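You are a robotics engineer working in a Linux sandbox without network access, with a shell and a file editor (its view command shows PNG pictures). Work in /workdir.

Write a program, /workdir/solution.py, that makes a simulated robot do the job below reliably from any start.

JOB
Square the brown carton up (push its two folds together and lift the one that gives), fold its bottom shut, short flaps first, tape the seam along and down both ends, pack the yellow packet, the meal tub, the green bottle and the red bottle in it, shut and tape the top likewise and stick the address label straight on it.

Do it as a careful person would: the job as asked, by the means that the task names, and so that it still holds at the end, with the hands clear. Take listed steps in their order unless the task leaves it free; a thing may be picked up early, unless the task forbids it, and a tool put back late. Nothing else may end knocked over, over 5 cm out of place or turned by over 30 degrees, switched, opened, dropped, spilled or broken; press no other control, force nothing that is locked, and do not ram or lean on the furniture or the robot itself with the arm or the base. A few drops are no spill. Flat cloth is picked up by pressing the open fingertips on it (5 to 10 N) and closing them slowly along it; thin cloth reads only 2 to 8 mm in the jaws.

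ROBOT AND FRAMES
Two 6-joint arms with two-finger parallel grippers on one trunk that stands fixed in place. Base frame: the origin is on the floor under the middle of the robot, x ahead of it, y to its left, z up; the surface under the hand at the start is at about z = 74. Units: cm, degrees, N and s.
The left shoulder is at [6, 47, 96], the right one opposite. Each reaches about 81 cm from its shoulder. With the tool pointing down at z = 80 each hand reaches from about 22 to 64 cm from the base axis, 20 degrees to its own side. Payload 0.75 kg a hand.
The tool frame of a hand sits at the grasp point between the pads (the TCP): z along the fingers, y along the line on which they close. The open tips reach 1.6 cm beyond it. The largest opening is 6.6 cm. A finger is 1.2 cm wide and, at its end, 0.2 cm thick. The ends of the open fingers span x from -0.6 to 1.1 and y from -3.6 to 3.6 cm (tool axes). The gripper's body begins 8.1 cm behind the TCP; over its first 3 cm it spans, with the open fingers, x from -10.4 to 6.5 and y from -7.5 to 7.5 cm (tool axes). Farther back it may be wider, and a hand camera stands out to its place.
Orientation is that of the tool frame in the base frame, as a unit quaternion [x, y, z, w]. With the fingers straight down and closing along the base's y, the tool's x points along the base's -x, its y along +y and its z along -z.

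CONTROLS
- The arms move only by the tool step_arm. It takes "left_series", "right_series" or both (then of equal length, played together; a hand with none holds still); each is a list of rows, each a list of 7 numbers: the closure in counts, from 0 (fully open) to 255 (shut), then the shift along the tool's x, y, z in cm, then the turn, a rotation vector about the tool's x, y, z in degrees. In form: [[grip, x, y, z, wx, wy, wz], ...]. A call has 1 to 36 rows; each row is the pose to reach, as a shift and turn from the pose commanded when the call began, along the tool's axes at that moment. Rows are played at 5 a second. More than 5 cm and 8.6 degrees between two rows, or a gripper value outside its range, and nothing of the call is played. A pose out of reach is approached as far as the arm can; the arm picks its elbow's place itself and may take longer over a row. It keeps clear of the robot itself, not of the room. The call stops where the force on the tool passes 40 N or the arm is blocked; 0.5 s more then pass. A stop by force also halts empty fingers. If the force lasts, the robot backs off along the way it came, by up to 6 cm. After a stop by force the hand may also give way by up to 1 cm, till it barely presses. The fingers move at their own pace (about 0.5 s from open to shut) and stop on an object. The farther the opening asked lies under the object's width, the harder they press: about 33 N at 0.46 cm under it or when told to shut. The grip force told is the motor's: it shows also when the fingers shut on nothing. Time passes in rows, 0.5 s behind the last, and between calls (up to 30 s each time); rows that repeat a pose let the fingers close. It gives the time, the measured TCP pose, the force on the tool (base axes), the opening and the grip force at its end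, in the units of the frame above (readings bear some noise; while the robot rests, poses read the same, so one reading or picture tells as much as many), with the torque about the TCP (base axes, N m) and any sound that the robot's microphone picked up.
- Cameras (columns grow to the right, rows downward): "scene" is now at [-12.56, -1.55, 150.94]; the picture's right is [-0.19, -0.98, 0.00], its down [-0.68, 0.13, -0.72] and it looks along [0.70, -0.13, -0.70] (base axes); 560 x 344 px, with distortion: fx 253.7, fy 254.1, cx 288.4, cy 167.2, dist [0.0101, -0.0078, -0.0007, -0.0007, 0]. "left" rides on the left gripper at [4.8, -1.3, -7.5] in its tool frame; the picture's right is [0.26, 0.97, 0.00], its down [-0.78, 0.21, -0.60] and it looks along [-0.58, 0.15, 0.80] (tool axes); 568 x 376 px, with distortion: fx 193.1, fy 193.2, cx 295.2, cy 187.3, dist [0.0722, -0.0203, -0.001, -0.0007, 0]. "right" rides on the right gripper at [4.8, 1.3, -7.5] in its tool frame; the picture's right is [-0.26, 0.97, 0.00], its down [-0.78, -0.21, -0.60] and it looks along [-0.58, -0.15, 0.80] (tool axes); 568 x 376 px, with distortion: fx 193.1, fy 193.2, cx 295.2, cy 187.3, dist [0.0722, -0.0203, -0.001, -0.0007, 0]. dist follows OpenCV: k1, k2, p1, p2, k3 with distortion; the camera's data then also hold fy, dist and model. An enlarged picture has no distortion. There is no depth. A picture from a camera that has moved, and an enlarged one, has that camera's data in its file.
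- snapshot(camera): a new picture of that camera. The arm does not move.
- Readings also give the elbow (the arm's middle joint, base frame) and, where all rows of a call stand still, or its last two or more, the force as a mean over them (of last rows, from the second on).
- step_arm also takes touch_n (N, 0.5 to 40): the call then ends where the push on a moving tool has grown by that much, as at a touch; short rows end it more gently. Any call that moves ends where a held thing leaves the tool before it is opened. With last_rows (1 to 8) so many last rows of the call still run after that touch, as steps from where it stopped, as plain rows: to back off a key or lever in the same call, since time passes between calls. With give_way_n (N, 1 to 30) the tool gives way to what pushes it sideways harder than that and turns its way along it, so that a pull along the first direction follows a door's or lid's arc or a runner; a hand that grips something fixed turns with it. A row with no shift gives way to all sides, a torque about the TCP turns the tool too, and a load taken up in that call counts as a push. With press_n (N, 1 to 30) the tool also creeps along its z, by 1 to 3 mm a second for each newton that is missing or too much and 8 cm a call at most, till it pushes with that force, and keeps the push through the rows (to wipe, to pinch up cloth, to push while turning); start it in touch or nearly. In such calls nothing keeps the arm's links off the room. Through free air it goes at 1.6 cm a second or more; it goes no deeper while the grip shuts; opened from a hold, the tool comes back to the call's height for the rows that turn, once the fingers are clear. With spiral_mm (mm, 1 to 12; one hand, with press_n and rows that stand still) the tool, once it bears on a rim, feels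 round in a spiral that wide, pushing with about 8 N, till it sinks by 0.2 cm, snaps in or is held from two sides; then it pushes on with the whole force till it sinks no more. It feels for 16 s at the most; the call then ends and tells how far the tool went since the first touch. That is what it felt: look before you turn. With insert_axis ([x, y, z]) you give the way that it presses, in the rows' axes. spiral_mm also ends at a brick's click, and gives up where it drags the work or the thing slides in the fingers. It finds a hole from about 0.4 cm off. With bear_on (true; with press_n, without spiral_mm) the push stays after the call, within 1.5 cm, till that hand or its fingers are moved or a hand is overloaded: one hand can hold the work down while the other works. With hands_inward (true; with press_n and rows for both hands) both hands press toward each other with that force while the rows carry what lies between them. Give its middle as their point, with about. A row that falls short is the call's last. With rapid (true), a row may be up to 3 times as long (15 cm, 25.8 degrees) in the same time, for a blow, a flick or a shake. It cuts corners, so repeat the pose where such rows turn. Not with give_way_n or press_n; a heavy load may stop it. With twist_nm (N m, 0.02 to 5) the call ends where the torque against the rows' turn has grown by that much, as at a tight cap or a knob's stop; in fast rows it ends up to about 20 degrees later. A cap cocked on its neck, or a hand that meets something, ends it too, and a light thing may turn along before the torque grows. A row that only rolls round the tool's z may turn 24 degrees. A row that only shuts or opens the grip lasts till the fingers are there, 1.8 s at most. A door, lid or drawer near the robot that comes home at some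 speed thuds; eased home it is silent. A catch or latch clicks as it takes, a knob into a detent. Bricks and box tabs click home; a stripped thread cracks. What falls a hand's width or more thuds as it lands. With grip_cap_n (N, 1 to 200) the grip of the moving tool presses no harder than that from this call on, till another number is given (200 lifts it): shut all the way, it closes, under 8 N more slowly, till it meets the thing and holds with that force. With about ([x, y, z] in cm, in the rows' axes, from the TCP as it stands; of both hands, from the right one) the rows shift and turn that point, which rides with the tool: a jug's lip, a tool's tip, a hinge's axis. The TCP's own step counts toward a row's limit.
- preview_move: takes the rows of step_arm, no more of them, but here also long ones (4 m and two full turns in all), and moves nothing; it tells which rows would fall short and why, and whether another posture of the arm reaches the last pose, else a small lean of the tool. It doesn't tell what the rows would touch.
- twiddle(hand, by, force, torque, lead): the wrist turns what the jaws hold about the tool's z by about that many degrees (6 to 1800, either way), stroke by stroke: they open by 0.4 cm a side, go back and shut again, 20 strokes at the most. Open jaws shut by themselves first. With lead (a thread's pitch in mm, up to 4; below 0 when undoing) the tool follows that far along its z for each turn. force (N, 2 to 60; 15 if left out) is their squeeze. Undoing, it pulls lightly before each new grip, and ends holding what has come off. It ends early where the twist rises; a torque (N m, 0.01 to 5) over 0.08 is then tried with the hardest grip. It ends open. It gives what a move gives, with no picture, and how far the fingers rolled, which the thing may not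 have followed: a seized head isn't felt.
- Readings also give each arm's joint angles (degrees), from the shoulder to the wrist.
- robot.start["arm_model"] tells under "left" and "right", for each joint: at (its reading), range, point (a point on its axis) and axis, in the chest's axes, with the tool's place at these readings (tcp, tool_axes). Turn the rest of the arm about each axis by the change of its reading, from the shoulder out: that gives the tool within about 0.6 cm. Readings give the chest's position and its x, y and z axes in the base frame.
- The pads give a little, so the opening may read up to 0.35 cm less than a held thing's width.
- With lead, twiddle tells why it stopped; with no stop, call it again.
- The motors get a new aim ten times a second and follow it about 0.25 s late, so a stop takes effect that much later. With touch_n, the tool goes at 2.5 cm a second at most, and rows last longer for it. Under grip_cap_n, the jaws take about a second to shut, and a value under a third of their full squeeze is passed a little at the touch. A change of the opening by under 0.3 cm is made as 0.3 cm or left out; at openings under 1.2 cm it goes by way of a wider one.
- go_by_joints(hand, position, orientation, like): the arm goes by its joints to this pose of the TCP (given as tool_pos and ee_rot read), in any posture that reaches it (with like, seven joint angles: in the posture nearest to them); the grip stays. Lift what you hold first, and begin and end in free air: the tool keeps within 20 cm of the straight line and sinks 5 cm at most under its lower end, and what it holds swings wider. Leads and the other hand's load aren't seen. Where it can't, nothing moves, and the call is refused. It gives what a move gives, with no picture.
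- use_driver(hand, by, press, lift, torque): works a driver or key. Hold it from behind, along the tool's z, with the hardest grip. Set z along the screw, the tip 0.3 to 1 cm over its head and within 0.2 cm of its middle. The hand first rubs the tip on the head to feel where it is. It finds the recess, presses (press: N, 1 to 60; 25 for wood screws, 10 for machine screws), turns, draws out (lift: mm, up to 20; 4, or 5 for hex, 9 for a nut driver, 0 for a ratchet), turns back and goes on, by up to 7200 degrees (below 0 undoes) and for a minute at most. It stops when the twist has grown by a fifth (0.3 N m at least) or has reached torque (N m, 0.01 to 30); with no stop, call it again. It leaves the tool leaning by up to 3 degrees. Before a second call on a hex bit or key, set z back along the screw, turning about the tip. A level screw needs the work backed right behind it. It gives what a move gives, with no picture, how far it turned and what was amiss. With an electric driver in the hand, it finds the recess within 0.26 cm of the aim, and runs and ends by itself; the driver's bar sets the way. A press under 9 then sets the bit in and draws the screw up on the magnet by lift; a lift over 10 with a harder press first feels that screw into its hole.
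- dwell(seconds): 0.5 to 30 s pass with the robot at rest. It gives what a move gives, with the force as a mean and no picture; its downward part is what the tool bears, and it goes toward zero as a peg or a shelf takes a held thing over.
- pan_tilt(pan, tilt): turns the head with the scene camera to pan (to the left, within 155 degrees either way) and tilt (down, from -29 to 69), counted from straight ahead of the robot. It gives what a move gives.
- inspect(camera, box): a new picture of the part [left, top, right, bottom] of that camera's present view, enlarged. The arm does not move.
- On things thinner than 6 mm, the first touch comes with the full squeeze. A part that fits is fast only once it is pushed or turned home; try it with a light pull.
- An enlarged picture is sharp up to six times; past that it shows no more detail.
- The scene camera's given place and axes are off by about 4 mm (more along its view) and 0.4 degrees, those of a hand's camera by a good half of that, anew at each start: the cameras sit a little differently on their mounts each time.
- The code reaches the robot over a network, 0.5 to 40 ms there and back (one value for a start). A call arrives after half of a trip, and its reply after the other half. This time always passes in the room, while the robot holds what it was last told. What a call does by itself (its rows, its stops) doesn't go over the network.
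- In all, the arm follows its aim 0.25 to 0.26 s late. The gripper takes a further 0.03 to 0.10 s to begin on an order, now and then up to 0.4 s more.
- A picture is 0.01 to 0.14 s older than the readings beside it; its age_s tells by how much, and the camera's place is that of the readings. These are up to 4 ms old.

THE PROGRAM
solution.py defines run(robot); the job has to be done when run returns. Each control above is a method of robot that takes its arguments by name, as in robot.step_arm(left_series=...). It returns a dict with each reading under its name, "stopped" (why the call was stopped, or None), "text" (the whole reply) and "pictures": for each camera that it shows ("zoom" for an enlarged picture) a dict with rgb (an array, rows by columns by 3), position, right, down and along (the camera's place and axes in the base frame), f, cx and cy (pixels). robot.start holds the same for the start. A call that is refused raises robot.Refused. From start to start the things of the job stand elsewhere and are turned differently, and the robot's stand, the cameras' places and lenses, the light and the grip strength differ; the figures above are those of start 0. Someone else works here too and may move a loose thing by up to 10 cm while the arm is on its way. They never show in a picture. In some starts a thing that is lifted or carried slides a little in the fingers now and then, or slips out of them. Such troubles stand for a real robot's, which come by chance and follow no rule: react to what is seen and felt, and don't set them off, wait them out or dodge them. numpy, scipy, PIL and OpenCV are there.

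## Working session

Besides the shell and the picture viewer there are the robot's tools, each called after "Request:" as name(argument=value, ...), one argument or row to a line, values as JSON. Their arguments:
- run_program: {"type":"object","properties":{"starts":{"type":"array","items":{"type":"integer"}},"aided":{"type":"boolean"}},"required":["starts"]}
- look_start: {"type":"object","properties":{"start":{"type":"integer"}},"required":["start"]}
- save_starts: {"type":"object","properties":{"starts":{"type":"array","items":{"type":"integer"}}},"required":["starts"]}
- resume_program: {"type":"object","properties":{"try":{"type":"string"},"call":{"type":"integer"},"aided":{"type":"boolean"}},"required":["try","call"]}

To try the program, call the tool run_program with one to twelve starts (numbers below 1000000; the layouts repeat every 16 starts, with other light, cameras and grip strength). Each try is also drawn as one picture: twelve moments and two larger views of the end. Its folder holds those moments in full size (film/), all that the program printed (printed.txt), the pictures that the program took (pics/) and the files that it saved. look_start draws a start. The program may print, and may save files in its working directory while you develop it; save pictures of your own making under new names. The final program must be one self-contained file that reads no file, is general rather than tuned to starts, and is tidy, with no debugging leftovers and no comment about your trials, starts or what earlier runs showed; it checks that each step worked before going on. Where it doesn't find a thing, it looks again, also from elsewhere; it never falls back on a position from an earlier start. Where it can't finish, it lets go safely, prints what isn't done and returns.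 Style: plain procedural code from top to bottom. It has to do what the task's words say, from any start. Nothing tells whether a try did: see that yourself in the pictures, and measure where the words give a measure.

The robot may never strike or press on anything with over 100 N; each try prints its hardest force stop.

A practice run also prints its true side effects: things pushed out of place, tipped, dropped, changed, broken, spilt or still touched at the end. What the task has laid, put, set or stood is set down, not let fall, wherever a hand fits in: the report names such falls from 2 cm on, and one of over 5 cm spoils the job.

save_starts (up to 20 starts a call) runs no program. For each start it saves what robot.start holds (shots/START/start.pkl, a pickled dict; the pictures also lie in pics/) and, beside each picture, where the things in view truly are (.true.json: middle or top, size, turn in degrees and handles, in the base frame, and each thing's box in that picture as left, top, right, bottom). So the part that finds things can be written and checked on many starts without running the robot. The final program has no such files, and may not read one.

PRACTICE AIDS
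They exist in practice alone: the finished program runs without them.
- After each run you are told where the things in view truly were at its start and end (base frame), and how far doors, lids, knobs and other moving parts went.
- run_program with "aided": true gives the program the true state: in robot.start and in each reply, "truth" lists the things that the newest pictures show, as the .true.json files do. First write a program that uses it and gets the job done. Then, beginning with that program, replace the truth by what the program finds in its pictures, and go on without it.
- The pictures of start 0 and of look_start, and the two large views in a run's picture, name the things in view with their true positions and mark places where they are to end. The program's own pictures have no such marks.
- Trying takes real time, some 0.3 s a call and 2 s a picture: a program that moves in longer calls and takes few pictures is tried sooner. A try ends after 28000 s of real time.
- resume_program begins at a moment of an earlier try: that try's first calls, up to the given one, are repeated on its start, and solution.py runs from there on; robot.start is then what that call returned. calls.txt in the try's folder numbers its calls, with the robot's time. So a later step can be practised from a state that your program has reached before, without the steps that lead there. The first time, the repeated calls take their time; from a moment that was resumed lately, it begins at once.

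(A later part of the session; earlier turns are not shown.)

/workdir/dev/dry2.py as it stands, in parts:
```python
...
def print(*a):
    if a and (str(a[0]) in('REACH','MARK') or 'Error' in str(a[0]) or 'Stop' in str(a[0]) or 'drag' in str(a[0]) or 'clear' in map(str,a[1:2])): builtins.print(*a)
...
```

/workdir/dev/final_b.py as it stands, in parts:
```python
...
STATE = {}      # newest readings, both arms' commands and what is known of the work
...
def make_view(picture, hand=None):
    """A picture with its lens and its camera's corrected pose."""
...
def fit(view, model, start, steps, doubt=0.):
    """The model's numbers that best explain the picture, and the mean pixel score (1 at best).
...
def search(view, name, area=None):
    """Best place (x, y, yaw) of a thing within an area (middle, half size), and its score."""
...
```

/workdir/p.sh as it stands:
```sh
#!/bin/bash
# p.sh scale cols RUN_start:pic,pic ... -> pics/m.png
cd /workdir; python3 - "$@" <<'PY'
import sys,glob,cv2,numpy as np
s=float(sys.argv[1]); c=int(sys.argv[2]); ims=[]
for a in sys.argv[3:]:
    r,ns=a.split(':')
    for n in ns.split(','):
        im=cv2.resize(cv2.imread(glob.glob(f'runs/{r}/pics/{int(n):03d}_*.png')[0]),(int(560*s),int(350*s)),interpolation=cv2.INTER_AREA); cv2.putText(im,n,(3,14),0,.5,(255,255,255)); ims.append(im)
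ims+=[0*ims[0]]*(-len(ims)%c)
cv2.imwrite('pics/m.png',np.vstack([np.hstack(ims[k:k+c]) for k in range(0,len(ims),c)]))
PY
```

Request:
run_program(
  starts=[220,221,222,223,224,225,5004,61005,310014,420015,730016,980017],
)

```text
start 220: the program ran to its end; ended at 925 s after 505 calls; force stops 0; side effects: none; picture: runs/095_start220/film.png
truly, at the start (base frame, cm): brown carton middle [45.0, -4.0, 74.2], turned -90.0 degrees; yellow packet middle [41.3, 27.4, 75.7], turned -143.0 degrees; brown carton inside top [40.3, -4.0, 81.8], turned -90.0 degrees; meal tub middle [46.5, 11.5, 76.2], turned 140.0 degrees; green bottle middle [33.4, 18.3, 78.2], turned -108.0 degrees; red bottle middle [32.8, 25.7, 78.2], turned -63.0 degrees; address label middle [56.0, 17.0, 81.5], turned -90.0 degrees; brown carton left bottom flap middle [36.3, -0.5, 74.8], turned to 0.0 degrees (shut 90.0, open 0.0); brown carton front bottom flap middle [35.9, -4.0, 74.2], turned to 0.0 degrees (shut 90.0, open 0.0); brown carton left wall middle [45.0, -0.5, 74.8], turned to 2.0 degrees (shut 90.0, open 0.0); brown carton back bottom flap middle [35.9, -19.0, 75.1], turned to 0.0 degrees (shut 90.0, open 0.0); brown carton back wall middle [45.0, -19.0, 75.1], turned to 178.0 degrees (shut 90.0, open 0.0); brown carton left top flap middle [53.7, -0.5, 74.8], turned to 0.0 degrees (shut 90.0, open 0.0); brown carton front top flap middle [54.1, -4.0, 74.2], turned to 0.0 degrees (shut 90.0, open 0.0); brown carton back top flap middle [54.1, -19.0, 75.1], turned to 0.0 degrees (shut 90.0, open 0.0); label feeder middle [58.6, 17.0, 77.7], turned -90.0 degrees
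truly, at the end (base frame, cm): brown carton middle [42.1, -0.5, 79.5], turned -1.0 degrees; address label middle [42.2, -4.7, 85.0], turned -92.0 degrees; red tape gun middle [46.6, -42.5, 76.9], turned 11.0 degrees
truly, parts that move: brown carton left bottom flap turns from 90 (shut) to 0 (open) degrees: 0 at the start, 0 to 90 on the way, 89.7 at the end; brown carton front bottom flap turns from 90 (shut) to 0 (open) degrees: 0 at the start, -0.1 to 90.2 on the way, 90 at the end; brown carton left wall turns from 90 (shut) to 0 (open) degrees: 2 at the start, 2 to 135 on the way, 89 at the end; brown carton back bottom flap turns from 90 (shut) to 0 (open) degrees: 0 at the start, -1 to 90.3 on the way, 90 at the end; brown carton back wall turns from 90 (shut) to 0 (open) degrees: 178 at the start, 45 to 178 on the way, 91 at the end; brown carton left top flap turns from 90 (shut) to 0 (open) degrees: 0 at the start, -0.8 to 99.5 on the way, 89.9 at the end; brown carton front top flap turns from 90 (shut) to 0 (open) degrees: 0 at the start, -1.9 to 90.3 on the way, 90.2 at the end; brown carton back top flap turns from 90 (shut) to 0 (open) degrees: 0 at the start, -41.5 to 90.3 on the way, 90 at the end
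The carton is packed, taped and labelled.

start 221: the program ran to its end; ended at 918 s after 500 calls; force stops 0; side effects: none; picture: runs/095_start221/film.png
truly, at the start (base frame, cm): brown carton middle [42.6, -5.6, 74.2], turned -82.0 degrees; yellow packet middle [64.5, 26.9, 75.7], turned 161.0 degrees; brown carton inside top [38.0, -6.3, 81.8], turned -82.0 degrees; meal tub middle [37.5, 11.3, 76.2], turned 160.0 degrees; green bottle middle [39.0, 22.1, 78.2], turned 0.0 degrees; red bottle middle [39.4, 29.5, 78.2], turned -41.0 degrees; address label middle [51.6, 14.9, 81.5], turned -91.0 degrees; brown carton left bottom flap middle [33.5, -3.4, 74.8], turned to 0.0 degrees (shut 90.0, open 0.0); brown carton front bottom flap middle [33.6, -6.9, 74.2], turned to 0.0 degrees (shut 90.0, open 0.0); brown carton left wall middle [42.1, -2.1, 74.8], turned to 2.0 degrees (shut 90.0, open 0.0); brown carton back bottom flap middle [35.8, -21.8, 75.1], turned to 0.0 degrees (shut 90.0, open 0.0); brown carton back wall middle [44.8, -20.4, 75.1], turned to 178.0 degrees (shut 90.0, open 0.0); brown carton left top flap middle [50.8, -0.9, 74.8], turned to 0.0 degrees (shut 90.0, open 0.0); brown carton front top flap middle [51.7, -4.3, 74.2], turned to 0.0 degrees (shut 90.0, open 0.0); label feeder middle [54.2, 14.8, 77.7], turned -91.0 degrees; brown carton back top flap middle [53.8, -19.1, 75.1], turned to 0.0 degrees (shut 90.0, open 0.0)
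truly, at the end (base frame, cm): brown carton middle [43.3, 0.3, 79.5], turned -2.0 degrees; address label middle [43.1, -4.0, 85.0], turned -92.0 degrees; red tape gun middle [49.8, -40.2, 76.9], turned 21.0 degrees
truly, parts that move: brown carton left bottom flap turns from 90 (shut) to 0 (open) degrees: 0 at the start, 0 to 90 on the way, 89.7 at the end; brown carton front bottom flap turns from 90 (shut) to 0 (open) degrees: 0 at the start, -0.3 to 90.3 on the way, 90 at the end; brown carton left wall turns from 90 (shut) to 0 (open) degrees: 2 at the start, 2 to 135 on the way, 89 at the end; brown carton back bottom flap turns from 90 (shut) to 0 (open) degrees: 0 at the start, 0 to 90.3 on the way, 90 at the end; brown carton back wall turns from 90 (shut) to 0 (open) degrees: 178 at the start, 45 to 178 on the way, 91 at the end; brown carton left top flap turns from 90 (shut) to 0 (open) degrees: 0 at the start, -0.3 to 96.1 on the way, 89.9 at the end; brown carton front top flap turns from 90 (shut) to 0 (open) degrees: 0 at the start, -2.3 to 90.3 on the way, 90.2 at the end; brown carton back top flap turns from 90 (shut) to 0 (open) degrees: 0 at the start, -40.3 to 90.3 on the way, 90.1 at the end
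The carton is packed, taped and labelled.

start 222: the program ran to its end; ended at 940 s after 522 calls; force stops 0; side effects: none; picture: runs/095_start222/film.png
truly, at the start (base frame, cm): brown carton middle [50.0, -4.0, 74.2], turned -90.0 degrees; yellow packet middle [51.1, 12.9, 75.7], turned -40.0 degrees; brown carton inside top [45.3, -4.0, 81.8], turned -90.0 degrees; meal tub middle [34.1, 16.1, 76.2], turned -94.0 degrees; green bottle middle [50.1, 21.9, 78.2], turned 104.0 degrees; red bottle middle [42.2, 32.7, 78.2], turned -29.0 degrees; address label middle [61.0, 17.0, 81.5], turned -90.0 degrees; brown carton back bottom flap middle [40.9, -19.0, 75.1], turned to 0.0 degrees (shut 90.0, open 0.0); brown carton front bottom flap middle [40.9, -4.0, 74.2], turned to 0.0 degrees (shut 90.0, open 0.0); brown carton left bottom flap middle [41.3, -0.5, 74.8], turned to 0.0 degrees (shut 90.0, open 0.0); brown carton back wall middle [50.0, -19.0, 75.1], turned to 178.0 degrees (shut 90.0, open 0.0); brown carton left wall middle [50.0, -0.5, 74.8], turned to 2.0 degrees (shut 90.0, open 0.0); label feeder middle [63.6, 17.0, 77.7], turned -90.0 degrees; brown carton back top flap middle [59.1, -19.0, 75.1], turned to 0.0 degrees (shut 90.0, open 0.0); brown carton front top flap middle [59.1, -4.0, 74.2], turned to 0.0 degrees (shut 90.0, open 0.0); brown carton left top flap middle [58.7, -0.5, 74.8], turned to 0.0 degrees (shut 90.0, open 0.0)
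truly, at the end (base frame, cm): brown carton middle [44.1, 0.2, 79.5], turned -7.0 degrees; address label middle [43.9, -3.9, 85.0], turned -96.0 degrees; red tape gun middle [51.6, -42.6, 76.9], turned 10.0 degrees
truly, parts that move: brown carton back bottom flap turns from 90 (shut) to 0 (open) degrees: 0 at the start, 0 to 90.3 on the way, 90 at the end; brown carton front bottom flap turns from 90 (shut) to 0 (open) degrees: 0 at the start, 0 to 90.1 on the way, 90 at the end; brown carton left bottom flap turns from 90 (shut) to 0 (open) degrees: 0 at the start, 0 to 90.1 on the way, 89.7 at the end; brown carton back wall turns from 90 (shut) to 0 (open) degrees: 178 at the start, 45 to 178 on the way, 91.1 at the end; brown carton left wall turns from 90 (shut) to 0 (open) degrees: 2 at the start, 2 to 135 on the way, 88.9 at the end; brown carton back top flap turns from 90 (shut) to 0 (open) degrees: 0 at the start, -40.7 to 90.3 on the way, 90 at the end; brown carton front top flap turns from 90 (shut) to 0 (open) degrees: 0 at the start, -3.5 to 90.3 on the way, 90.2 at the end; brown carton left top flap turns from 90 (shut) to 0 (open) degrees: 0 at the start, -0.5 to 97.7 on the way, 89.9 at the end
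The carton is packed, taped and labelled.

start 223: the program ran to its end; ended at 936 s after 514 calls; force stops 0; side effects: none; picture: runs/095_start223/film.png
truly, at the start (base frame, cm): brown carton middle [50.8, -5.6, 74.2], turned -84.0 degrees; yellow packet middle [38.3, 28.9, 75.7], turned -51.0 degrees; brown carton inside top [46.1, -6.1, 81.8], turned -84.0 degrees; meal tub middle [46.3, 12.1, 76.2], turned -60.0 degrees; green bottle middle [36.9, 11.6, 78.2], turned -28.0 degrees; red bottle middle [49.8, 22.6, 78.2], turned 156.0 degrees; address label middle [60.2, 23.0, 81.5], turned -87.0 degrees; brown carton left bottom flap middle [41.8, -3.0, 74.8], turned to 0.0 degrees (shut 90.0, open 0.0); brown carton front bottom flap middle [41.7, -6.6, 74.2], turned to 0.0 degrees (shut 90.0, open 0.0); brown carton back bottom flap middle [43.3, -21.5, 75.1], turned to 0.0 degrees (shut 90.0, open 0.0); brown carton left wall middle [50.5, -2.1, 74.8], turned to 2.0 degrees (shut 90.0, open 0.0); brown carton back wall middle [52.3, -20.6, 75.1], turned to 178.0 degrees (shut 90.0, open 0.0); brown carton left top flap middle [59.2, -1.3, 74.8], turned to 0.0 degrees (shut 90.0, open 0.0); brown carton front top flap middle [59.9, -4.7, 74.2], turned to 0.0 degrees (shut 90.0, open 0.0); brown carton back top flap middle [61.4, -19.6, 75.1], turned to 0.0 degrees (shut 90.0, open 0.0); label feeder middle [62.8, 23.2, 77.7], turned -87.0 degrees
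truly, at the end (base frame, cm): brown carton middle [43.7, 0.0, 79.5], turned -5.0 degrees; brown carton inside top [43.0, -7.6, 74.8], turned -5.0 degrees; address label middle [43.5, -4.2, 85.0], turned -95.0 degrees; red tape gun middle [56.8, -44.9, 76.9], turned -3.0 degrees
truly, parts that move: brown carton left bottom flap turns from 90 (shut) to 0 (open) degrees: 0 at the start, 0 to 90 on the way, 89.7 at the end; brown carton front bottom flap turns from 90 (shut) to 0 (open) degrees: 0 at the start, 0 to 90.2 on the way, 90 at the end; brown carton back bottom flap turns from 90 (shut) to 0 (open) degrees: 0 at the start, 0 to 90.4 on the way, 90 at the end; brown carton left wall turns from 90 (shut) to 0 (open) degrees: 2 at the start, 2 to 135 on the way, 88.9 at the end; brown carton back wall turns from 90 (shut) to 0 (open) degrees: 178 at the start, 45 to 178 on the way, 91.1 at the end; brown carton left top flap turns from 90 (shut) to 0 (open) degrees: 0 at the start, -0.2 to 98.4 on the way, 89.9 at the end; brown carton front top flap turns from 90 (shut) to 0 (open) degrees: 0 at the start, -0.1 to 90.3 on the way, 90.2 at the end; brown carton back top flap turns from 90 (shut) to 0 (open) degrees: 0 at the start, -41.1 to 90.3 on the way, 90 at the end
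The carton is packed, taped and labelled.

start 224: the program ran to its end; ended at 1054 s after 586 calls; force stops 2, the hardest at 52 N; side effects: none; picture: runs/095_start224/film.png
truly, at the start (base frame, cm): brown carton middle [46.9, -6.2, 74.2], turned -105.0 degrees; yellow packet middle [48.5, 30.7, 75.7], turned -106.0 degrees; brown carton inside top [42.3, -5.0, 81.8], turned -105.0 degrees; meal tub middle [40.2, 18.0, 76.2], turned 96.0 degrees; green bottle middle [47.9, 21.9, 78.2], turned -126.0 degrees; red bottle middle [52.5, 12.1, 78.2], turned -118.0 degrees; address label middle [62.0, 21.0, 81.5], turned -93.0 degrees; brown carton back bottom flap middle [34.1, -18.2, 75.1], turned to 0.0 degrees (shut 90.0, open 0.0); brown carton front bottom flap middle [38.1, -3.8, 74.2], turned to 0.0 degrees (shut 90.0, open 0.0); brown carton left bottom flap middle [39.4, -0.5, 74.8], turned to 0.0 degrees (shut 90.0, open 0.0); brown carton back wall middle [42.9, -20.7, 75.1], turned to 178.0 degrees (shut 90.0, open 0.0); brown carton left wall middle [47.8, -2.8, 74.8], turned to 2.0 degrees (shut 90.0, open 0.0); label feeder middle [64.5, 20.8, 77.7], turned -93.0 degrees; brown carton back top flap middle [51.7, -23.1, 75.1], turned to 0.0 degrees (shut 90.0, open 0.0); brown carton front top flap middle [55.7, -8.6, 74.2], turned to 0.0 degrees (shut 90.0, open 0.0); brown carton left top flap middle [56.2, -5.1, 74.8], turned to 0.0 degrees (shut 90.0, open 0.0)
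truly, at the end (base frame, cm): brown carton middle [43.3, -0.1, 79.5], turned -8.0 degrees; address label middle [42.4, -4.2, 85.0], turned -98.0 degrees; red tape gun middle [51.3, -46.7, 76.9], turned -8.0 degrees
truly, parts that move: brown carton back bottom flap turns from 90 (shut) to 0 (open) degrees: 0 at the start, -1.5 to 90.3 on the way, 90 at the end; brown carton front bottom flap turns from 90 (shut) to 0 (open) degrees: 0 at the start, -0.8 to 90.3 on the way, 90 at the end; brown carton left bottom flap turns from 90 (shut) to 0 (open) degrees: 0 at the start, 0 to 90 on the way, 89.7 at the end; brown carton back wall turns from 90 (shut) to 0 (open) degrees: 178 at the start, 45 to 178 on the way, 91.1 at the end; brown carton left wall turns from 90 (shut) to 0 (open) degrees: 2 at the start, 2 to 135 on the way, 88.9 at the end; brown carton back top flap turns from 90 (shut) to 0 (open) degrees: 0 at the start, -38.8 to 90.4 on the way, 90 at the end; brown carton front top flap turns from 90 (shut) to 0 (open) degrees: 0 at the start, -2.8 to 90.3 on the way, 90.2 at the end; brown carton left top flap turns from 90 (shut) to 0 (open) degrees: 0 at the start, -0.4 to 98.7 on the way, 89.9 at the end
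The carton is packed, taped and labelled.

start 225: the program ran to its end; ended at 943 s after 516 calls; force stops 0; side effects: none; picture: runs/095_start225/film.png
truly, at the start (base frame, cm): yellow packet middle [52.6, 28.3, 75.7], turned -81.0 degrees; brown carton inside top [43.1, -8.2, 81.8], turned -87.0 degrees; meal tub middle [41.1, 14.1, 76.2], turned 123.0 degrees; green bottle middle [49.2, 15.5, 78.2], turned 88.0 degrees; red bottle middle [35.2, 24.2, 78.2], turned 130.0 degrees; address label middle [62.9, 14.4, 81.5], turned -88.0 degrees; brown carton front bottom flap middle [38.7, -8.4, 74.2], turned to 0.0 degrees (shut 90.0, open 0.0); brown carton left bottom flap middle [38.9, -4.8, 74.8], turned to 0.0 degrees (shut 90.0, open 0.0); brown carton back bottom flap middle [39.4, -23.3, 75.1], turned to 0.0 degrees (shut 90.0, open 0.0); brown carton left wall middle [47.7, -4.5, 74.8], turned to 2.0 degrees (shut 90.0, open 0.0); brown carton back wall middle [48.5, -22.9, 75.1], turned to 178.0 degrees (shut 90.0, open 0.0); brown carton left top flap middle [56.4, -4.1, 74.8], turned to 0.0 degrees (shut 90.0, open 0.0); brown carton front top flap middle [56.9, -7.6, 74.2], turned to 0.0 degrees (shut 90.0, open 0.0); brown carton back top flap middle [57.6, -22.5, 75.1], turned to 0.0 degrees (shut 90.0, open 0.0); red tape gun middle [57.1, -42.6, 76.9], turned 28.0 degrees
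truly, at the end (base frame, cm): brown carton middle [42.4, -0.1, 79.5], turned -5.0 degrees; address label middle [42.0, -4.4, 85.0], turned -95.0 degrees; red tape gun middle [56.9, -42.5, 76.9], turned 28.0 degrees
truly, parts that move: brown carton front bottom flap turns from 90 (shut) to 0 (open) degrees: 0 at the start, 0 to 90.3 on the way, 90 at the end; brown carton left bottom flap turns from 90 (shut) to 0 (open) degrees: 0 at the start, 0 to 90 on the way, 89.7 at the end; brown carton back bottom flap turns from 90 (shut) to 0 (open) degrees: 0 at the start, -0.4 to 90.3 on the way, 90 at the end; brown carton left wall turns from 90 (shut) to 0 (open) degrees: 2 at the start, 2 to 135 on the way, 88.9 at the end; brown carton back wall turns from 90 (shut) to 0 (open) degrees: 178 at the start, 45 to 178 on the way, 91.1 at the end; brown carton left top flap turns from 90 (shut) to 0 (open) degrees: 0 at the start, 0 to 97.7 on the way, 89.9 at the end; brown carton front top flap turns from 90 (shut) to 0 (open) degrees: 0 at the start, -3 to 90.3 on the way, 90.2 at the end; brown carton back top flap turns from 90 (shut) to 0 (open) degrees: 0 at the start, -39.7 to 90.3 on the way, 90 at the end
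The carton is packed, taped and labelled.

start 5004: the program ran to its end; ended at 1068 s after 638 calls; force stops 0; side effects: none; picture: runs/095_start5004/film.png
truly, at the start (base frame, cm): brown carton middle [45.0, -4.0, 74.2], turned -90.0 degrees; yellow packet middle [41.3, 27.4, 75.7], turned -143.0 degrees; brown carton inside top [40.3, -4.0, 81.8], turned -90.0 degrees; meal tub middle [46.5, 11.5, 76.2], turned 140.0 degrees; green bottle middle [33.4, 18.3, 78.2], turned -108.0 degrees; red bottle middle [32.8, 25.7, 78.2], turned -63.0 degrees; address label middle [56.0, 17.0, 81.5], turned -90.0 degrees; brown carton front bottom flap middle [35.9, -4.0, 74.2], turned to 0.0 degrees (shut 90.0, open 0.0); brown carton left bottom flap middle [36.3, -0.5, 74.8], turned to 0.0 degrees (shut 90.0, open 0.0); label feeder middle [58.6, 17.0, 77.7], turned -90.0 degrees; brown carton back bottom flap middle [35.9, -19.0, 75.1], turned to 0.0 degrees (shut 90.0, open 0.0); brown carton left wall middle [45.0, -0.5, 74.8], turned to 2.0 degrees (shut 90.0, open 0.0); brown carton back wall middle [45.0, -19.0, 75.1], turned to 178.0 degrees (shut 90.0, open 0.0); brown carton left top flap middle [53.7, -0.5, 74.8], turned to 0.0 degrees (shut 90.0, open 0.0); brown carton front top flap middle [54.1, -4.0, 74.2], turned to 0.0 degrees (shut 90.0, open 0.0); brown carton back top flap middle [54.1, -19.0, 75.1], turned to 0.0 degrees (shut 90.0, open 0.0)
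truly, at the end (base frame, cm): brown carton middle [43.1, -0.9, 79.5], turned -5.0 degrees; address label middle [57.6, 17.9, 81.5], turned -104.0 degrees; red tape gun middle [46.0, -42.4, 76.9], turned 11.0 degrees
truly, parts that move: brown carton front bottom flap turns from 90 (shut) to 0 (open) degrees: 0 at the start, 0 to 90.3 on the way, 90 at the end; brown carton left bottom flap turns from 90 (shut) to 0 (open) degrees: 0 at the start, 0 to 90.6 on the way, 89.7 at the end; brown carton back bottom flap turns from 90 (shut) to 0 (open) degrees: 0 at the start, 0 to 90.4 on the way, 90 at the end; brown carton left wall turns from 90 (shut) to 0 (open) degrees: 2 at the start, 2 to 135 on the way, 88.9 at the end; brown carton back wall turns from 90 (shut) to 0 (open) degrees: 178 at the start, 45 to 178 on the way, 91.1 at the end; brown carton left top flap turns from 90 (shut) to 0 (open) degrees: 0 at the start, -0.1 to 98.7 on the way, 90 at the end; brown carton front top flap turns from 90 (shut) to 0 (open) degrees: 0 at the start, -0.2 to 90.3 on the way, 90.3 at the end; brown carton back top flap turns from 90 (shut) to 0 (open) degrees: 0 at the start, -40.8 to 90.3 on the way, 90.2 at the end
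Stopped: the label could not be picked up. Not done: sticking the label on, putting the tape gun back.

start 61005: the program ran to its end; ended at 304 s after 186 calls; force stops 0; side effects: none; picture: runs/095_start61005/film.png
truly, at the start (base frame, cm): brown carton middle [42.6, -5.6, 74.2], turned -82.0 degrees; yellow packet middle [64.5, 26.9, 75.7], turned 161.0 degrees; brown carton inside top [38.0, -6.3, 81.8], turned -82.0 degrees; meal tub middle [37.5, 11.3, 76.2], turned 160.0 degrees; green bottle middle [39.0, 22.0, 78.2], turned 0.0 degrees; red bottle middle [39.4, 29.5, 78.2], turned -41.0 degrees; address label middle [51.6, 14.9, 81.5], turned -91.0 degrees; brown carton left bottom flap middle [33.5, -3.4, 74.8], turned to 0.0 degrees (shut 90.0, open 0.0); brown carton front bottom flap middle [33.6, -6.9, 74.2], turned to 0.0 degrees (shut 90.0, open 0.0); brown carton left wall middle [42.1, -2.1, 74.8], turned to 2.0 degrees (shut 90.0, open 0.0); label feeder middle [54.2, 14.8, 77.7], turned -91.0 degrees; brown carton back bottom flap middle [35.8, -21.8, 75.1], turned to 0.0 degrees (shut 90.0, open 0.0); brown carton left top flap middle [50.8, -0.9, 74.8], turned to 0.0 degrees (shut 90.0, open 0.0); brown carton back wall middle [44.8, -20.4, 75.1], turned to 178.0 degrees (shut 90.0, open 0.0); brown carton front top flap middle [51.7, -4.3, 74.2], turned to 0.0 degrees (shut 90.0, open 0.0); brown carton back top flap middle [53.8, -19.1, 75.1], turned to 0.0 degrees (shut 90.0, open 0.0)
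truly, at the end (base frame, cm): yellow packet middle [64.5, 26.9, 75.7], turned 161.0 degrees; brown carton inside top [31.0, -12.7, 81.8], turned -70.0 degrees; meal tub middle [37.5, 11.3, 76.2], turned 160.0 degrees; green bottle middle [39.0, 22.0, 78.2], turned 0.0 degrees; red bottle middle [39.4, 29.5, 78.2], turned -41.0 degrees; address label middle [51.6, 14.9, 81.5], turned -91.0 degrees; brown carton right bottom flap middle [33.5, -31.5, 74.4], turned to 0.0 degrees (shut 90.0, open 0.0); red tape gun middle [49.8, -40.1, 76.9], turned 19.0 degrees; brown carton back bottom flap middle [31.9, -28.3, 75.1], turned to 0.0 degrees (shut 90.0, open 0.0); brown carton right wall middle [41.7, -28.6, 74.4], turned to 2.0 degrees (shut 90.0, open 0.0); brown carton back wall middle [40.5, -25.2, 75.1], turned to 178.0 degrees (shut 90.0, open 0.0)
truly, parts that move: brown carton left bottom flap turns from 90 (shut) to 0 (open) degrees: 0 at the start, 0 to 0 on the way, 0 at the end; brown carton front bottom flap turns from 90 (shut) to 0 (open) degrees: 0 at the start, 0 to 0.1 on the way, 0.1 at the end; brown carton left wall turns from 90 (shut) to 0 (open) degrees: 2 at the start, 2 to 2 on the way, 2 at the end; brown carton back bottom flap turns from 90 (shut) to 0 (open) degrees: 0 at the start, 0 to 0 on the way, 0 at the end; brown carton left top flap turns from 90 (shut) to 0 (open) degrees: 0 at the start, 0 to 0 on the way, 0 at the end; brown carton back wall turns from 90 (shut) to 0 (open) degrees: 178 at the start, 178 to 178 on the way, 178 at the end; brown carton front top flap turns from 90 (shut) to 0 (open) degrees: 0 at the start, 0 to 0.1 on the way, 0.1 at the end; brown carton back top flap turns from 90 (shut) to 0 (open) degrees: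 0 at the start, 0 to 0 on the way, 0 at the end
Stopped: the carton could not be squared up. Not done: squaring the carton up, shutting and taping the bottom, turning the carton over, packing, shutting and taping the top, sticking the label on, putting the tape gun back.

start 310014: the program ran to its end; ended at 952 s after 523 calls; force stops 0; side effects: none; picture: runs/095_start310014/film.png
truly, at the start (base frame, cm): brown carton middle [50.0, -4.0, 74.2], turned -90.0 degrees; yellow packet middle [51.1, 12.9, 75.7], turned -40.0 degrees; brown carton inside top [45.3, -4.0, 81.8], turned -90.0 degrees; meal tub middle [34.1, 16.1, 76.2], turned -94.0 degrees; green bottle middle [50.1, 21.9, 78.2], turned 104.0 degrees; red bottle middle [42.2, 32.7, 78.2], turned -29.0 degrees; address label middle [61.0, 17.0, 81.5], turned -90.0 degrees; brown carton front bottom flap middle [40.9, -4.0, 74.2], turned to 0.0 degrees (shut 90.0, open 0.0); brown carton left bottom flap middle [41.3, -0.5, 74.8], turned to 0.0 degrees (shut 90.0, open 0.0); brown carton back bottom flap middle [40.9, -19.0, 75.1], turned to 0.0 degrees (shut 90.0, open 0.0); brown carton left wall middle [50.0, -0.5, 74.8], turned to 2.0 degrees (shut 90.0, open 0.0); brown carton back wall middle [50.0, -19.0, 75.1], turned to 178.0 degrees (shut 90.0, open 0.0); brown carton left top flap middle [58.7, -0.5, 74.8], turned to 0.0 degrees (shut 90.0, open 0.0); brown carton front top flap middle [59.1, -4.0, 74.2], turned to 0.0 degrees (shut 90.0, open 0.0); brown carton back top flap middle [59.1, -19.0, 75.1], turned to 0.0 degrees (shut 90.0, open 0.0); label feeder middle [63.6, 17.0, 77.7], turned -90.0 degrees
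truly, at the end (base frame, cm): brown carton middle [42.9, 0.4, 79.5], turned -3.0 degrees; address label middle [43.1, -4.0, 85.0], turned -93.0 degrees; red tape gun middle [51.4, -42.6, 76.9], turned 11.0 degrees
truly, parts that move: brown carton front bottom flap turns from 90 (shut) to 0 (open) degrees: 0 at the start, 0 to 90.1 on the way, 90 at the end; brown carton left bottom flap turns from 90 (shut) to 0 (open) degrees: 0 at the start, 0 to 90 on the way, 89.7 at the end; brown carton back bottom flap turns from 90 (shut) to 0 (open) degrees: 0 at the start, -0.2 to 90.3 on the way, 90 at the end; brown carton left wall turns from 90 (shut) to 0 (open) degrees: 2 at the start, 2 to 135 on the way, 88.9 at the end; brown carton back wall turns from 90 (shut) to 0 (open) degrees: 178 at the start, 45 to 178 on the way, 91.1 at the end; brown carton left top flap turns from 90 (shut) to 0 (open) degrees: 0 at the start, -0.2 to 97.5 on the way, 89.8 at the end; brown carton front top flap turns from 90 (shut) to 0 (open) degrees: 0 at the start, -2.9 to 90.2 on the way, 90.1 at the end; brown carton back top flap turns from 90 (shut) to 0 (open) degrees: 0 at the start, -40.2 to 90.3 on the way, 90 at the end
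The carton is packed, taped and labelled.

start 420015: the program ran to its end; ended at 941 s after 510 calls; force stops 0; side effects: none; picture: runs/095_start420015/film.png
truly, at the start (base frame, cm): brown carton middle [50.8, -5.6, 74.2], turned -84.0 degrees; yellow packet middle [38.3, 28.9, 75.7], turned -51.0 degrees; brown carton inside top [46.1, -6.1, 81.8], turned -84.0 degrees; meal tub middle [46.3, 12.1, 76.2], turned -60.0 degrees; green bottle middle [36.9, 11.6, 78.2], turned -28.0 degrees; red bottle middle [49.8, 22.6, 78.2], turned 156.0 degrees; address label middle [60.2, 23.0, 81.5], turned -87.0 degrees; brown carton left bottom flap middle [41.8, -3.0, 74.8], turned to 0.0 degrees (shut 90.0, open 0.0); brown carton front bottom flap middle [41.7, -6.6, 74.2], turned to 0.0 degrees (shut 90.0, open 0.0); brown carton back bottom flap middle [43.3, -21.5, 75.1], turned to 0.0 degrees (shut 90.0, open 0.0); brown carton left wall middle [50.5, -2.1, 74.8], turned to 2.0 degrees (shut 90.0, open 0.0); brown carton back wall middle [52.3, -20.6, 75.1], turned to 178.0 degrees (shut 90.0, open 0.0); brown carton left top flap middle [59.2, -1.3, 74.8], turned to 0.0 degrees (shut 90.0, open 0.0); brown carton front top flap middle [59.9, -4.7, 74.2], turned to 0.0 degrees (shut 90.0, open 0.0); brown carton back top flap middle [61.4, -19.6, 75.1], turned to 0.0 degrees (shut 90.0, open 0.0); label feeder middle [62.8, 23.2, 77.7], turned -87.0 degrees
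truly, at the end (base frame, cm): brown carton middle [44.3, 0.3, 79.5], turned -6.0 degrees; address label middle [43.8, -3.8, 85.0], turned -96.0 degrees; red tape gun middle [56.6, -44.5, 76.9], turned -4.0 degrees
truly, parts that move: brown carton left bottom flap turns from 90 (shut) to 0 (open) degrees: 0 at the start, 0 to 90 on the way, 89.7 at the end; brown carton front bottom flap turns from 90 (shut) to 0 (open) degrees: 0 at the start, 0 to 90.3 on the way, 90 at the end; brown carton back bottom flap turns from 90 (shut) to 0 (open) degrees: 0 at the start, -0.2 to 90.4 on the way, 90 at the end; brown carton left wall turns from 90 (shut) to 0 (open) degrees: 2 at the start, 2 to 135 on the way, 88.9 at the end; brown carton back wall turns from 90 (shut) to 0 (open) degrees: 178 at the start, 45 to 178 on the way, 91.1 at the end; brown carton left top flap turns from 90 (shut) to 0 (open) degrees: 0 at the start, -0.6 to 100.3 on the way, 89.9 at the end; brown carton front top flap turns from 90 (shut) to 0 (open) degrees: 0 at the start, -1.8 to 90.3 on the way, 90.2 at the end; brown carton back top flap turns from 90 (shut) to 0 (open) degrees: 0 at the start, -40 to 90.3 on the way, 90.1 at the end
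The carton is packed, taped and labelled.

start 730016: the program ran to its end; ended at 950 s after 520 calls; force stops 1, the hardest at 40 N; side effects: none; picture: runs/095_start730016/film.png
truly, at the start (base frame, cm): yellow packet middle [48.5, 30.7, 75.7], turned -106.0 degrees; brown carton inside top [42.3, -4.9, 81.8], turned -105.0 degrees; meal tub middle [40.2, 18.0, 76.2], turned 96.0 degrees; green bottle middle [47.9, 21.9, 78.2], turned -126.0 degrees; red bottle middle [52.5, 12.1, 78.2], turned -118.0 degrees; address label middle [61.9, 21.0, 81.5], turned -93.0 degrees; brown carton back bottom flap middle [34.1, -18.2, 75.1], turned to 0.0 degrees (shut 90.0, open 0.0); brown carton front bottom flap middle [38.1, -3.8, 74.2], turned to 0.0 degrees (shut 90.0, open 0.0); brown carton left bottom flap middle [39.4, -0.5, 74.8], turned to 0.0 degrees (shut 90.0, open 0.0); brown carton back wall middle [42.9, -20.6, 75.1], turned to 178.0 degrees (shut 90.0, open 0.0); brown carton left wall middle [47.8, -2.8, 74.8], turned to 2.0 degrees (shut 90.0, open 0.0); brown carton back top flap middle [51.7, -23.1, 75.1], turned to 0.0 degrees (shut 90.0, open 0.0); brown carton front top flap middle [55.7, -8.6, 74.2], turned to 0.0 degrees (shut 90.0, open 0.0); brown carton left top flap middle [56.2, -5.1, 74.8], turned to 0.0 degrees (shut 90.0, open 0.0); label feeder middle [64.5, 20.8, 77.7], turned -93.0 degrees
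truly, at the end (base frame, cm): brown carton middle [42.8, -0.6, 79.5], turned -5.0 degrees; address label middle [42.3, -4.9, 85.1], turned -95.0 degrees; red tape gun middle [51.9, -45.8, 76.9], turned -14.0 degrees
truly, parts that move: brown carton back bottom flap turns from 90 (shut) to 0 (open) degrees: 0 at the start, -0.4 to 90.4 on the way, 90 at the end; brown carton front bottom flap turns from 90 (shut) to 0 (open) degrees: 0 at the start, 0 to 90.3 on the way, 90 at the end; brown carton left bottom flap turns from 90 (shut) to 0 (open) degrees: 0 at the start, 0 to 90 on the way, 89.7 at the end; brown carton back wall turns from 90 (shut) to 0 (open) degrees: 178 at the start, 45 to 178 on the way, 91.2 at the end; brown carton left wall turns from 90 (shut) to 0 (open) degrees: 2 at the start, 2 to 135 on the way, 88.8 at the end; brown carton back top flap turns from 90 (shut) to 0 (open) degrees: 0 at the start, -39 to 90.4 on the way, 89.9 at the end; brown carton front top flap turns from 90 (shut) to 0 (open) degrees: 0 at the start, -1 to 90.3 on the way, 90.2 at the end; brown carton left top flap turns from 90 (shut) to 0 (open) degrees: 0 at the start, -0.1 to 100.1 on the way, 89.9 at the end
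The carton is packed, taped and labelled.

start 980017: the program ran to its end; ended at 968 s after 532 calls; force stops 0; side effects: none; picture: runs/095_start980017/film.png
truly, at the start (base frame, cm): brown carton middle [47.8, -8.0, 74.2], turned -87.0 degrees; yellow packet middle [52.6, 28.2, 75.7], turned -81.0 degrees; brown carton inside top [43.1, -8.2, 81.8], turned -87.0 degrees; meal tub middle [41.2, 14.1, 76.2], turned 123.0 degrees; green bottle middle [49.2, 15.5, 78.2], turned 88.0 degrees; red bottle middle [35.2, 24.2, 78.2], turned 130.0 degrees; address label middle [62.9, 14.4, 81.5], turned -88.0 degrees; brown carton left bottom flap middle [38.9, -4.8, 74.8], turned to 0.0 degrees (shut 90.0, open 0.0); brown carton front bottom flap middle [38.7, -8.4, 74.2], turned to 0.0 degrees (shut 90.0, open 0.0); brown carton left wall middle [47.7, -4.5, 74.8], turned to 2.0 degrees (shut 90.0, open 0.0); brown carton back bottom flap middle [39.4, -23.3, 75.1], turned to 0.0 degrees (shut 90.0, open 0.0); brown carton back wall middle [48.5, -22.9, 75.1], turned to 178.0 degrees (shut 90.0, open 0.0); label feeder middle [65.5, 14.5, 77.7], turned -88.0 degrees; brown carton left top flap middle [56.4, -4.1, 74.8], turned to 0.0 degrees (shut 90.0, open 0.0); brown carton front top flap middle [56.9, -7.6, 74.2], turned to 0.0 degrees (shut 90.0, open 0.0)
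truly, at the end (base frame, cm): brown carton middle [43.3, 0.3, 79.5], turned -3.0 degrees; address label middle [43.3, -4.1, 85.0], turned -93.0 degrees; red tape gun middle [57.2, -42.6, 76.9], turned 27.0 degrees
truly, parts that move: brown carton left bottom flap turns from 90 (shut) to 0 (open) degrees: 0 at the start, 0 to 96.1 on the way, 89.7 at the end; brown carton front bottom flap turns from 90 (shut) to 0 (open) degrees: 0 at the start, 0 to 90.1 on the way, 90 at the end; brown carton left wall turns from 90 (shut) to 0 (open) degrees: 2 at the start, 2 to 135 on the way, 89.1 at the end; brown carton back bottom flap turns from 90 (shut) to 0 (open) degrees: 0 at the start, 0 to 90.4 on the way, 90 at the end; brown carton back wall turns from 90 (shut) to 0 (open) degrees: 178 at the start, 45 to 178 on the way, 90.9 at the end; brown carton left top flap turns from 90 (shut) to 0 (open) degrees: 0 at the start, 0 to 98.7 on the way, 89.9 at the end; brown carton front top flap turns from 90 (shut) to 0 (open) degrees: 0 at the start, -0.9 to 90.3 on the way, 90.2 at the end; brown carton right bottom flap turns from 90 (shut) to 0 (open) degrees: -0 at the start, -0.3 to 95.1 on the way, 89.7 at the end
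The carton is packed, taped and labelled.
```

```bash
cd /workdir && cat > l.sh <<'EOF'
#!/bin/bash
# l.sh RUN_startN [from] : picture list
ls /workdir/runs/$1/pics/*.png | sed 's/.*pics\///; s/.png//; s/_scene/s/; s/_zoom/z/; s/_right/r/; s/_left/l/' | awk -v f=${2:-54} -v t=${3:-9999} '$0+0>=f&&$0+0<=t' | tr '\n' ' '; echo
EOF
chmod +x l.sh; ./l.sh 095_start61005; ./l.sh 095_start5004 190; ./l.sh 095_start224 180; grep -v "s \(step_arm\|snapshot\|inspect\|dwell\|pan_tilt\)$" runs/095_start{224,730016}/calls.txt | head
```

```text
056s 057z 059r 061r 075s 076z 086z 096z 105z 115z 124z 133z 142z 156z 165z 174z 183z 192z 197s 198z 199s 200z 202r 204r 216s 217z 
199z 200s 201z 203r 205r 213z 215z 217z 219z 222z 227z 229z 233z 235z 253z 254z 256r 274z 281z 292z 293s 294s 295z 297l 299l 312z 313s 314s 315z 317l 319l 325s 326s 327z 338s 339s 340z 351s 352s 353z 364s 365s 366z 368l 370l 384z 385s 386s 387z 389l 391l 402z 403s 404s 405z 407l 409l 420z 436z 447z 457z 463z 467z 480z 485z 499z 500s 501z 503r 505r 512z 514z 516z 518z 521z 525z 528z 532z 534z 550z 551z 554r 557s 558z 560l 562l 570z 572s 573z 575s 577s 578z 580s 583s 584z 586l 588l 597z 599s 600z 602s 604s 605z 607s 610s 611z 613l 615l 623z 625s 626z 628s 630s 631z 633s 636s 637z 639l 641l 648z 650s 651z 653s 655s 656z 658s 665s 666z 667s 668z 670r 672r 683s 684z 
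184z 198z 199s 200z 202r 204r 211z 213z 215z 217z 220z 225z 227z 231z 233z 252z 253z 255r 261s 262z 264r 266r 273z 276z 278z 280z 283z 287z 289z 294z 296z 313z 314z 316r 333z 341z 352z 353s 354s 355z 357l 359l 374z 375s 376s 377z 379l 381l 395z 396s 397s 398z 400l 402l 413s 414s 415z 417l 419l 431z 432s 433s 434z 436l 438l 451z 467z 478z 488z 493z 498z 511z 516z 529z 530s 531z 533r 535r 540z 542z 544z 546z 549z 553z 555z 560z 562z 578z 579z 581r 585s 586z 588l 590l 598z 613z 614z 615s 616z 617s 618z 620r 622r 633s 634z 
```

```bash
cd /workdir && ./p.sh .42 6 095_start61005:76,86,96,105,115,124,133,142,156,165,174,192 095_start5004:327,340,353,366,558,560,562,570,584,588,597,666
```

```text
(no output)
```

View /workdir/pics/m.png

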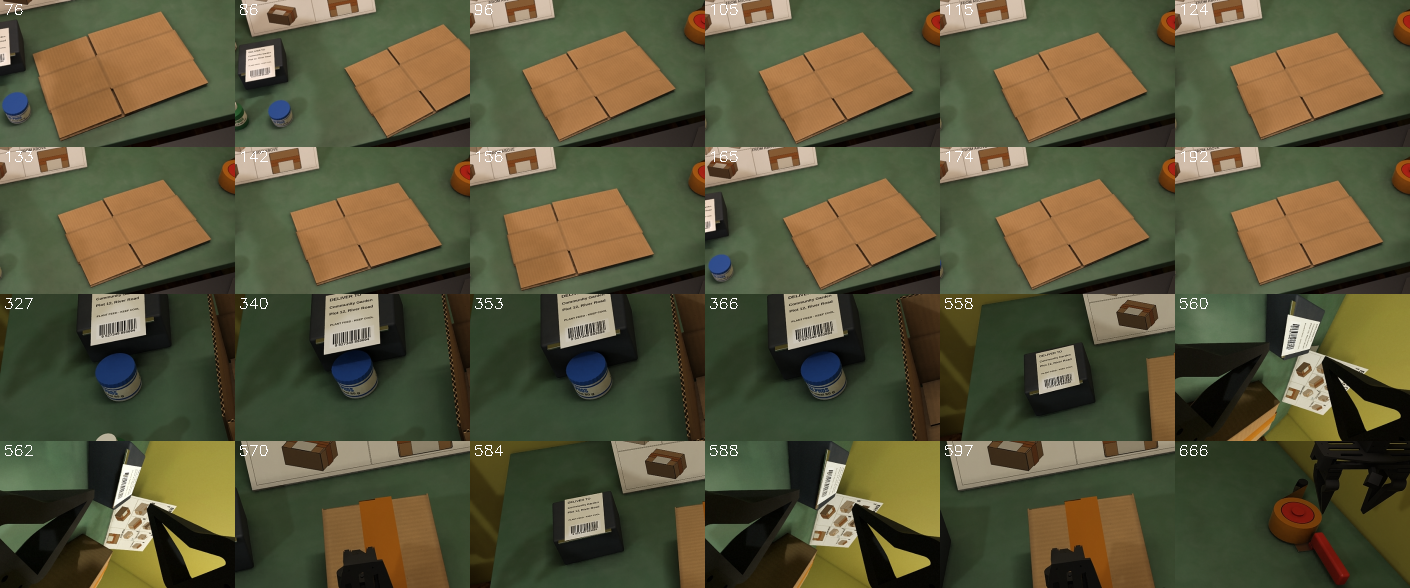

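```bash
cd /workdir && cat > dev/o3.py <<'EOF'
import sys,glob,json
exec(open('/workdir/dev/final_b.py').read())
np.set_printoptions(precision=1,suppress=True,linewidth=200)
STATE['scene_error']=np.zeros(6)
def pv(r,n):
    f=glob.glob(f'/workdir/runs/{r}/pics/{n:03d}_*.png')[0]; p=json.load(open(f[:-3]+'json')); p['rgb']=cv2.imread(f)[...,::-1]; return make_view(p)
EOF
cat > /tmp/a.py <<'EOF'
exec(open('/workdir/dev/o3.py').read())
for n in 76,86,96,105,115,124,133,142,156,165,174,183,192:
    v=pv('095_start61005',n); print(n,*fit(v,lying_carton,np.r_[search(v,'flat carton')[0],2],[2,4,5,10]))
for n in 293,313,325,338,351,364,385,557:
    v=pv('095_start5004',n); print(n,search(v,'meal tub')[0],search(v,'label')[0])
EOF
python3 /tmp/a.py | cut -c1-60; python3 - <<'EOF'
import cv2,numpy as np,glob
def g(r,n,c):
    im=cv2.imread(glob.glob(f'/workdir/runs/{r}/pics/{n:03d}_*.png')[0]); H,W=im.shape[:2]; return cv2.resize(im[int(c[1]*H):int(c[3]*H),int(c[0]*W):int(c[2]*W)],(330,260),interpolation=cv2.INTER_CUBIC)
L=[int(f.split('/')[-1][:3]) for f in sorted(glob.glob('/workdir/runs/095_start220/pics/*left.png'))]
c=(.3,0,.75,.6)
cv2.imwrite('/workdir/pics/m.png',np.hstack([g('095_start5004',562,c),g('095_start220',L[-1],c),g('095_start5004',315,(.2,0,.8,.7)),g('095_start5004',366,(.2,0,.8,.7))]))
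EOF
grep -n "" runs/095_start5004/calls.txt | sed -n '512,524p' | cut -d: -f2 | tr '\n' ';'
```

```text
76 [42.5  4.9  8.   4.3] 0.9844350870747551
86 [ 38.8 -11.2  14.2   3.7] 0.9905105977460223
96 [ 40.  -10.4  10.4   4.8] 0.9723793453876095
105 [ 40.2 -10.5  10.    4. ] 0.9820603039508601
115 [ 40.8 -10.2   8.8   3.9] 0.9820262328668647
124 [ 42.  -10.1   6.1   4.4] 0.9789915498660613
133 [ 42.  -11.1   6.8   4.6] 0.9751669888418917
142 [ 43.3 -10.8   3.5   4.2] 0.9806574347683334
156 [44.3 -3.2  0.8  4.5] 0.9799819773429455
165 [40.2 -9.9 10.6  4.7] 0.9777508469127272
174 [ 40.6 -10.4   9.6   4.4] 0.9795669571132108
183 [ 41.2 -10.6   8.    4.2] 0.9806985470990089
192 [ 42.8 -10.7   5.    4.3] 0.9786627241683031
293 [45.5 11.7  0. ] [ 55.   17.8 -60.2]
313 [45.5 11.7  0. ] [54.7 17.1  2.3]
325 [47.2 18.5  0. ] [54.7 17.1  2.6]
338 [49.1 18.2  0. ] [54.7 17.1  2. ]
351 [50.5 17.4  0. ] [57.1 16.4  5.5]
364 [51.2 16.   0. ] [58.  16.1  6.8]
385 [15.5 -0.6  0. ] [57.7 16.2  9.2]
557 [15.7 -3.3  0. ] [57.7 16.1  6.8]
512 911.7 s inspect;513 916.1 s step_arm;514 916.1 s snapshot;515 917.5 s step_arm;516 917.5 s snapshot;517 918.9 s step_arm;518 920.6 s step_arm;519 922.0 s step_arm;520 925.7 s step_arm;521 928.4 s step_arm;522 932.0 s step_arm;523 932.7 s step_arm;524 932.7 s inspect;
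```

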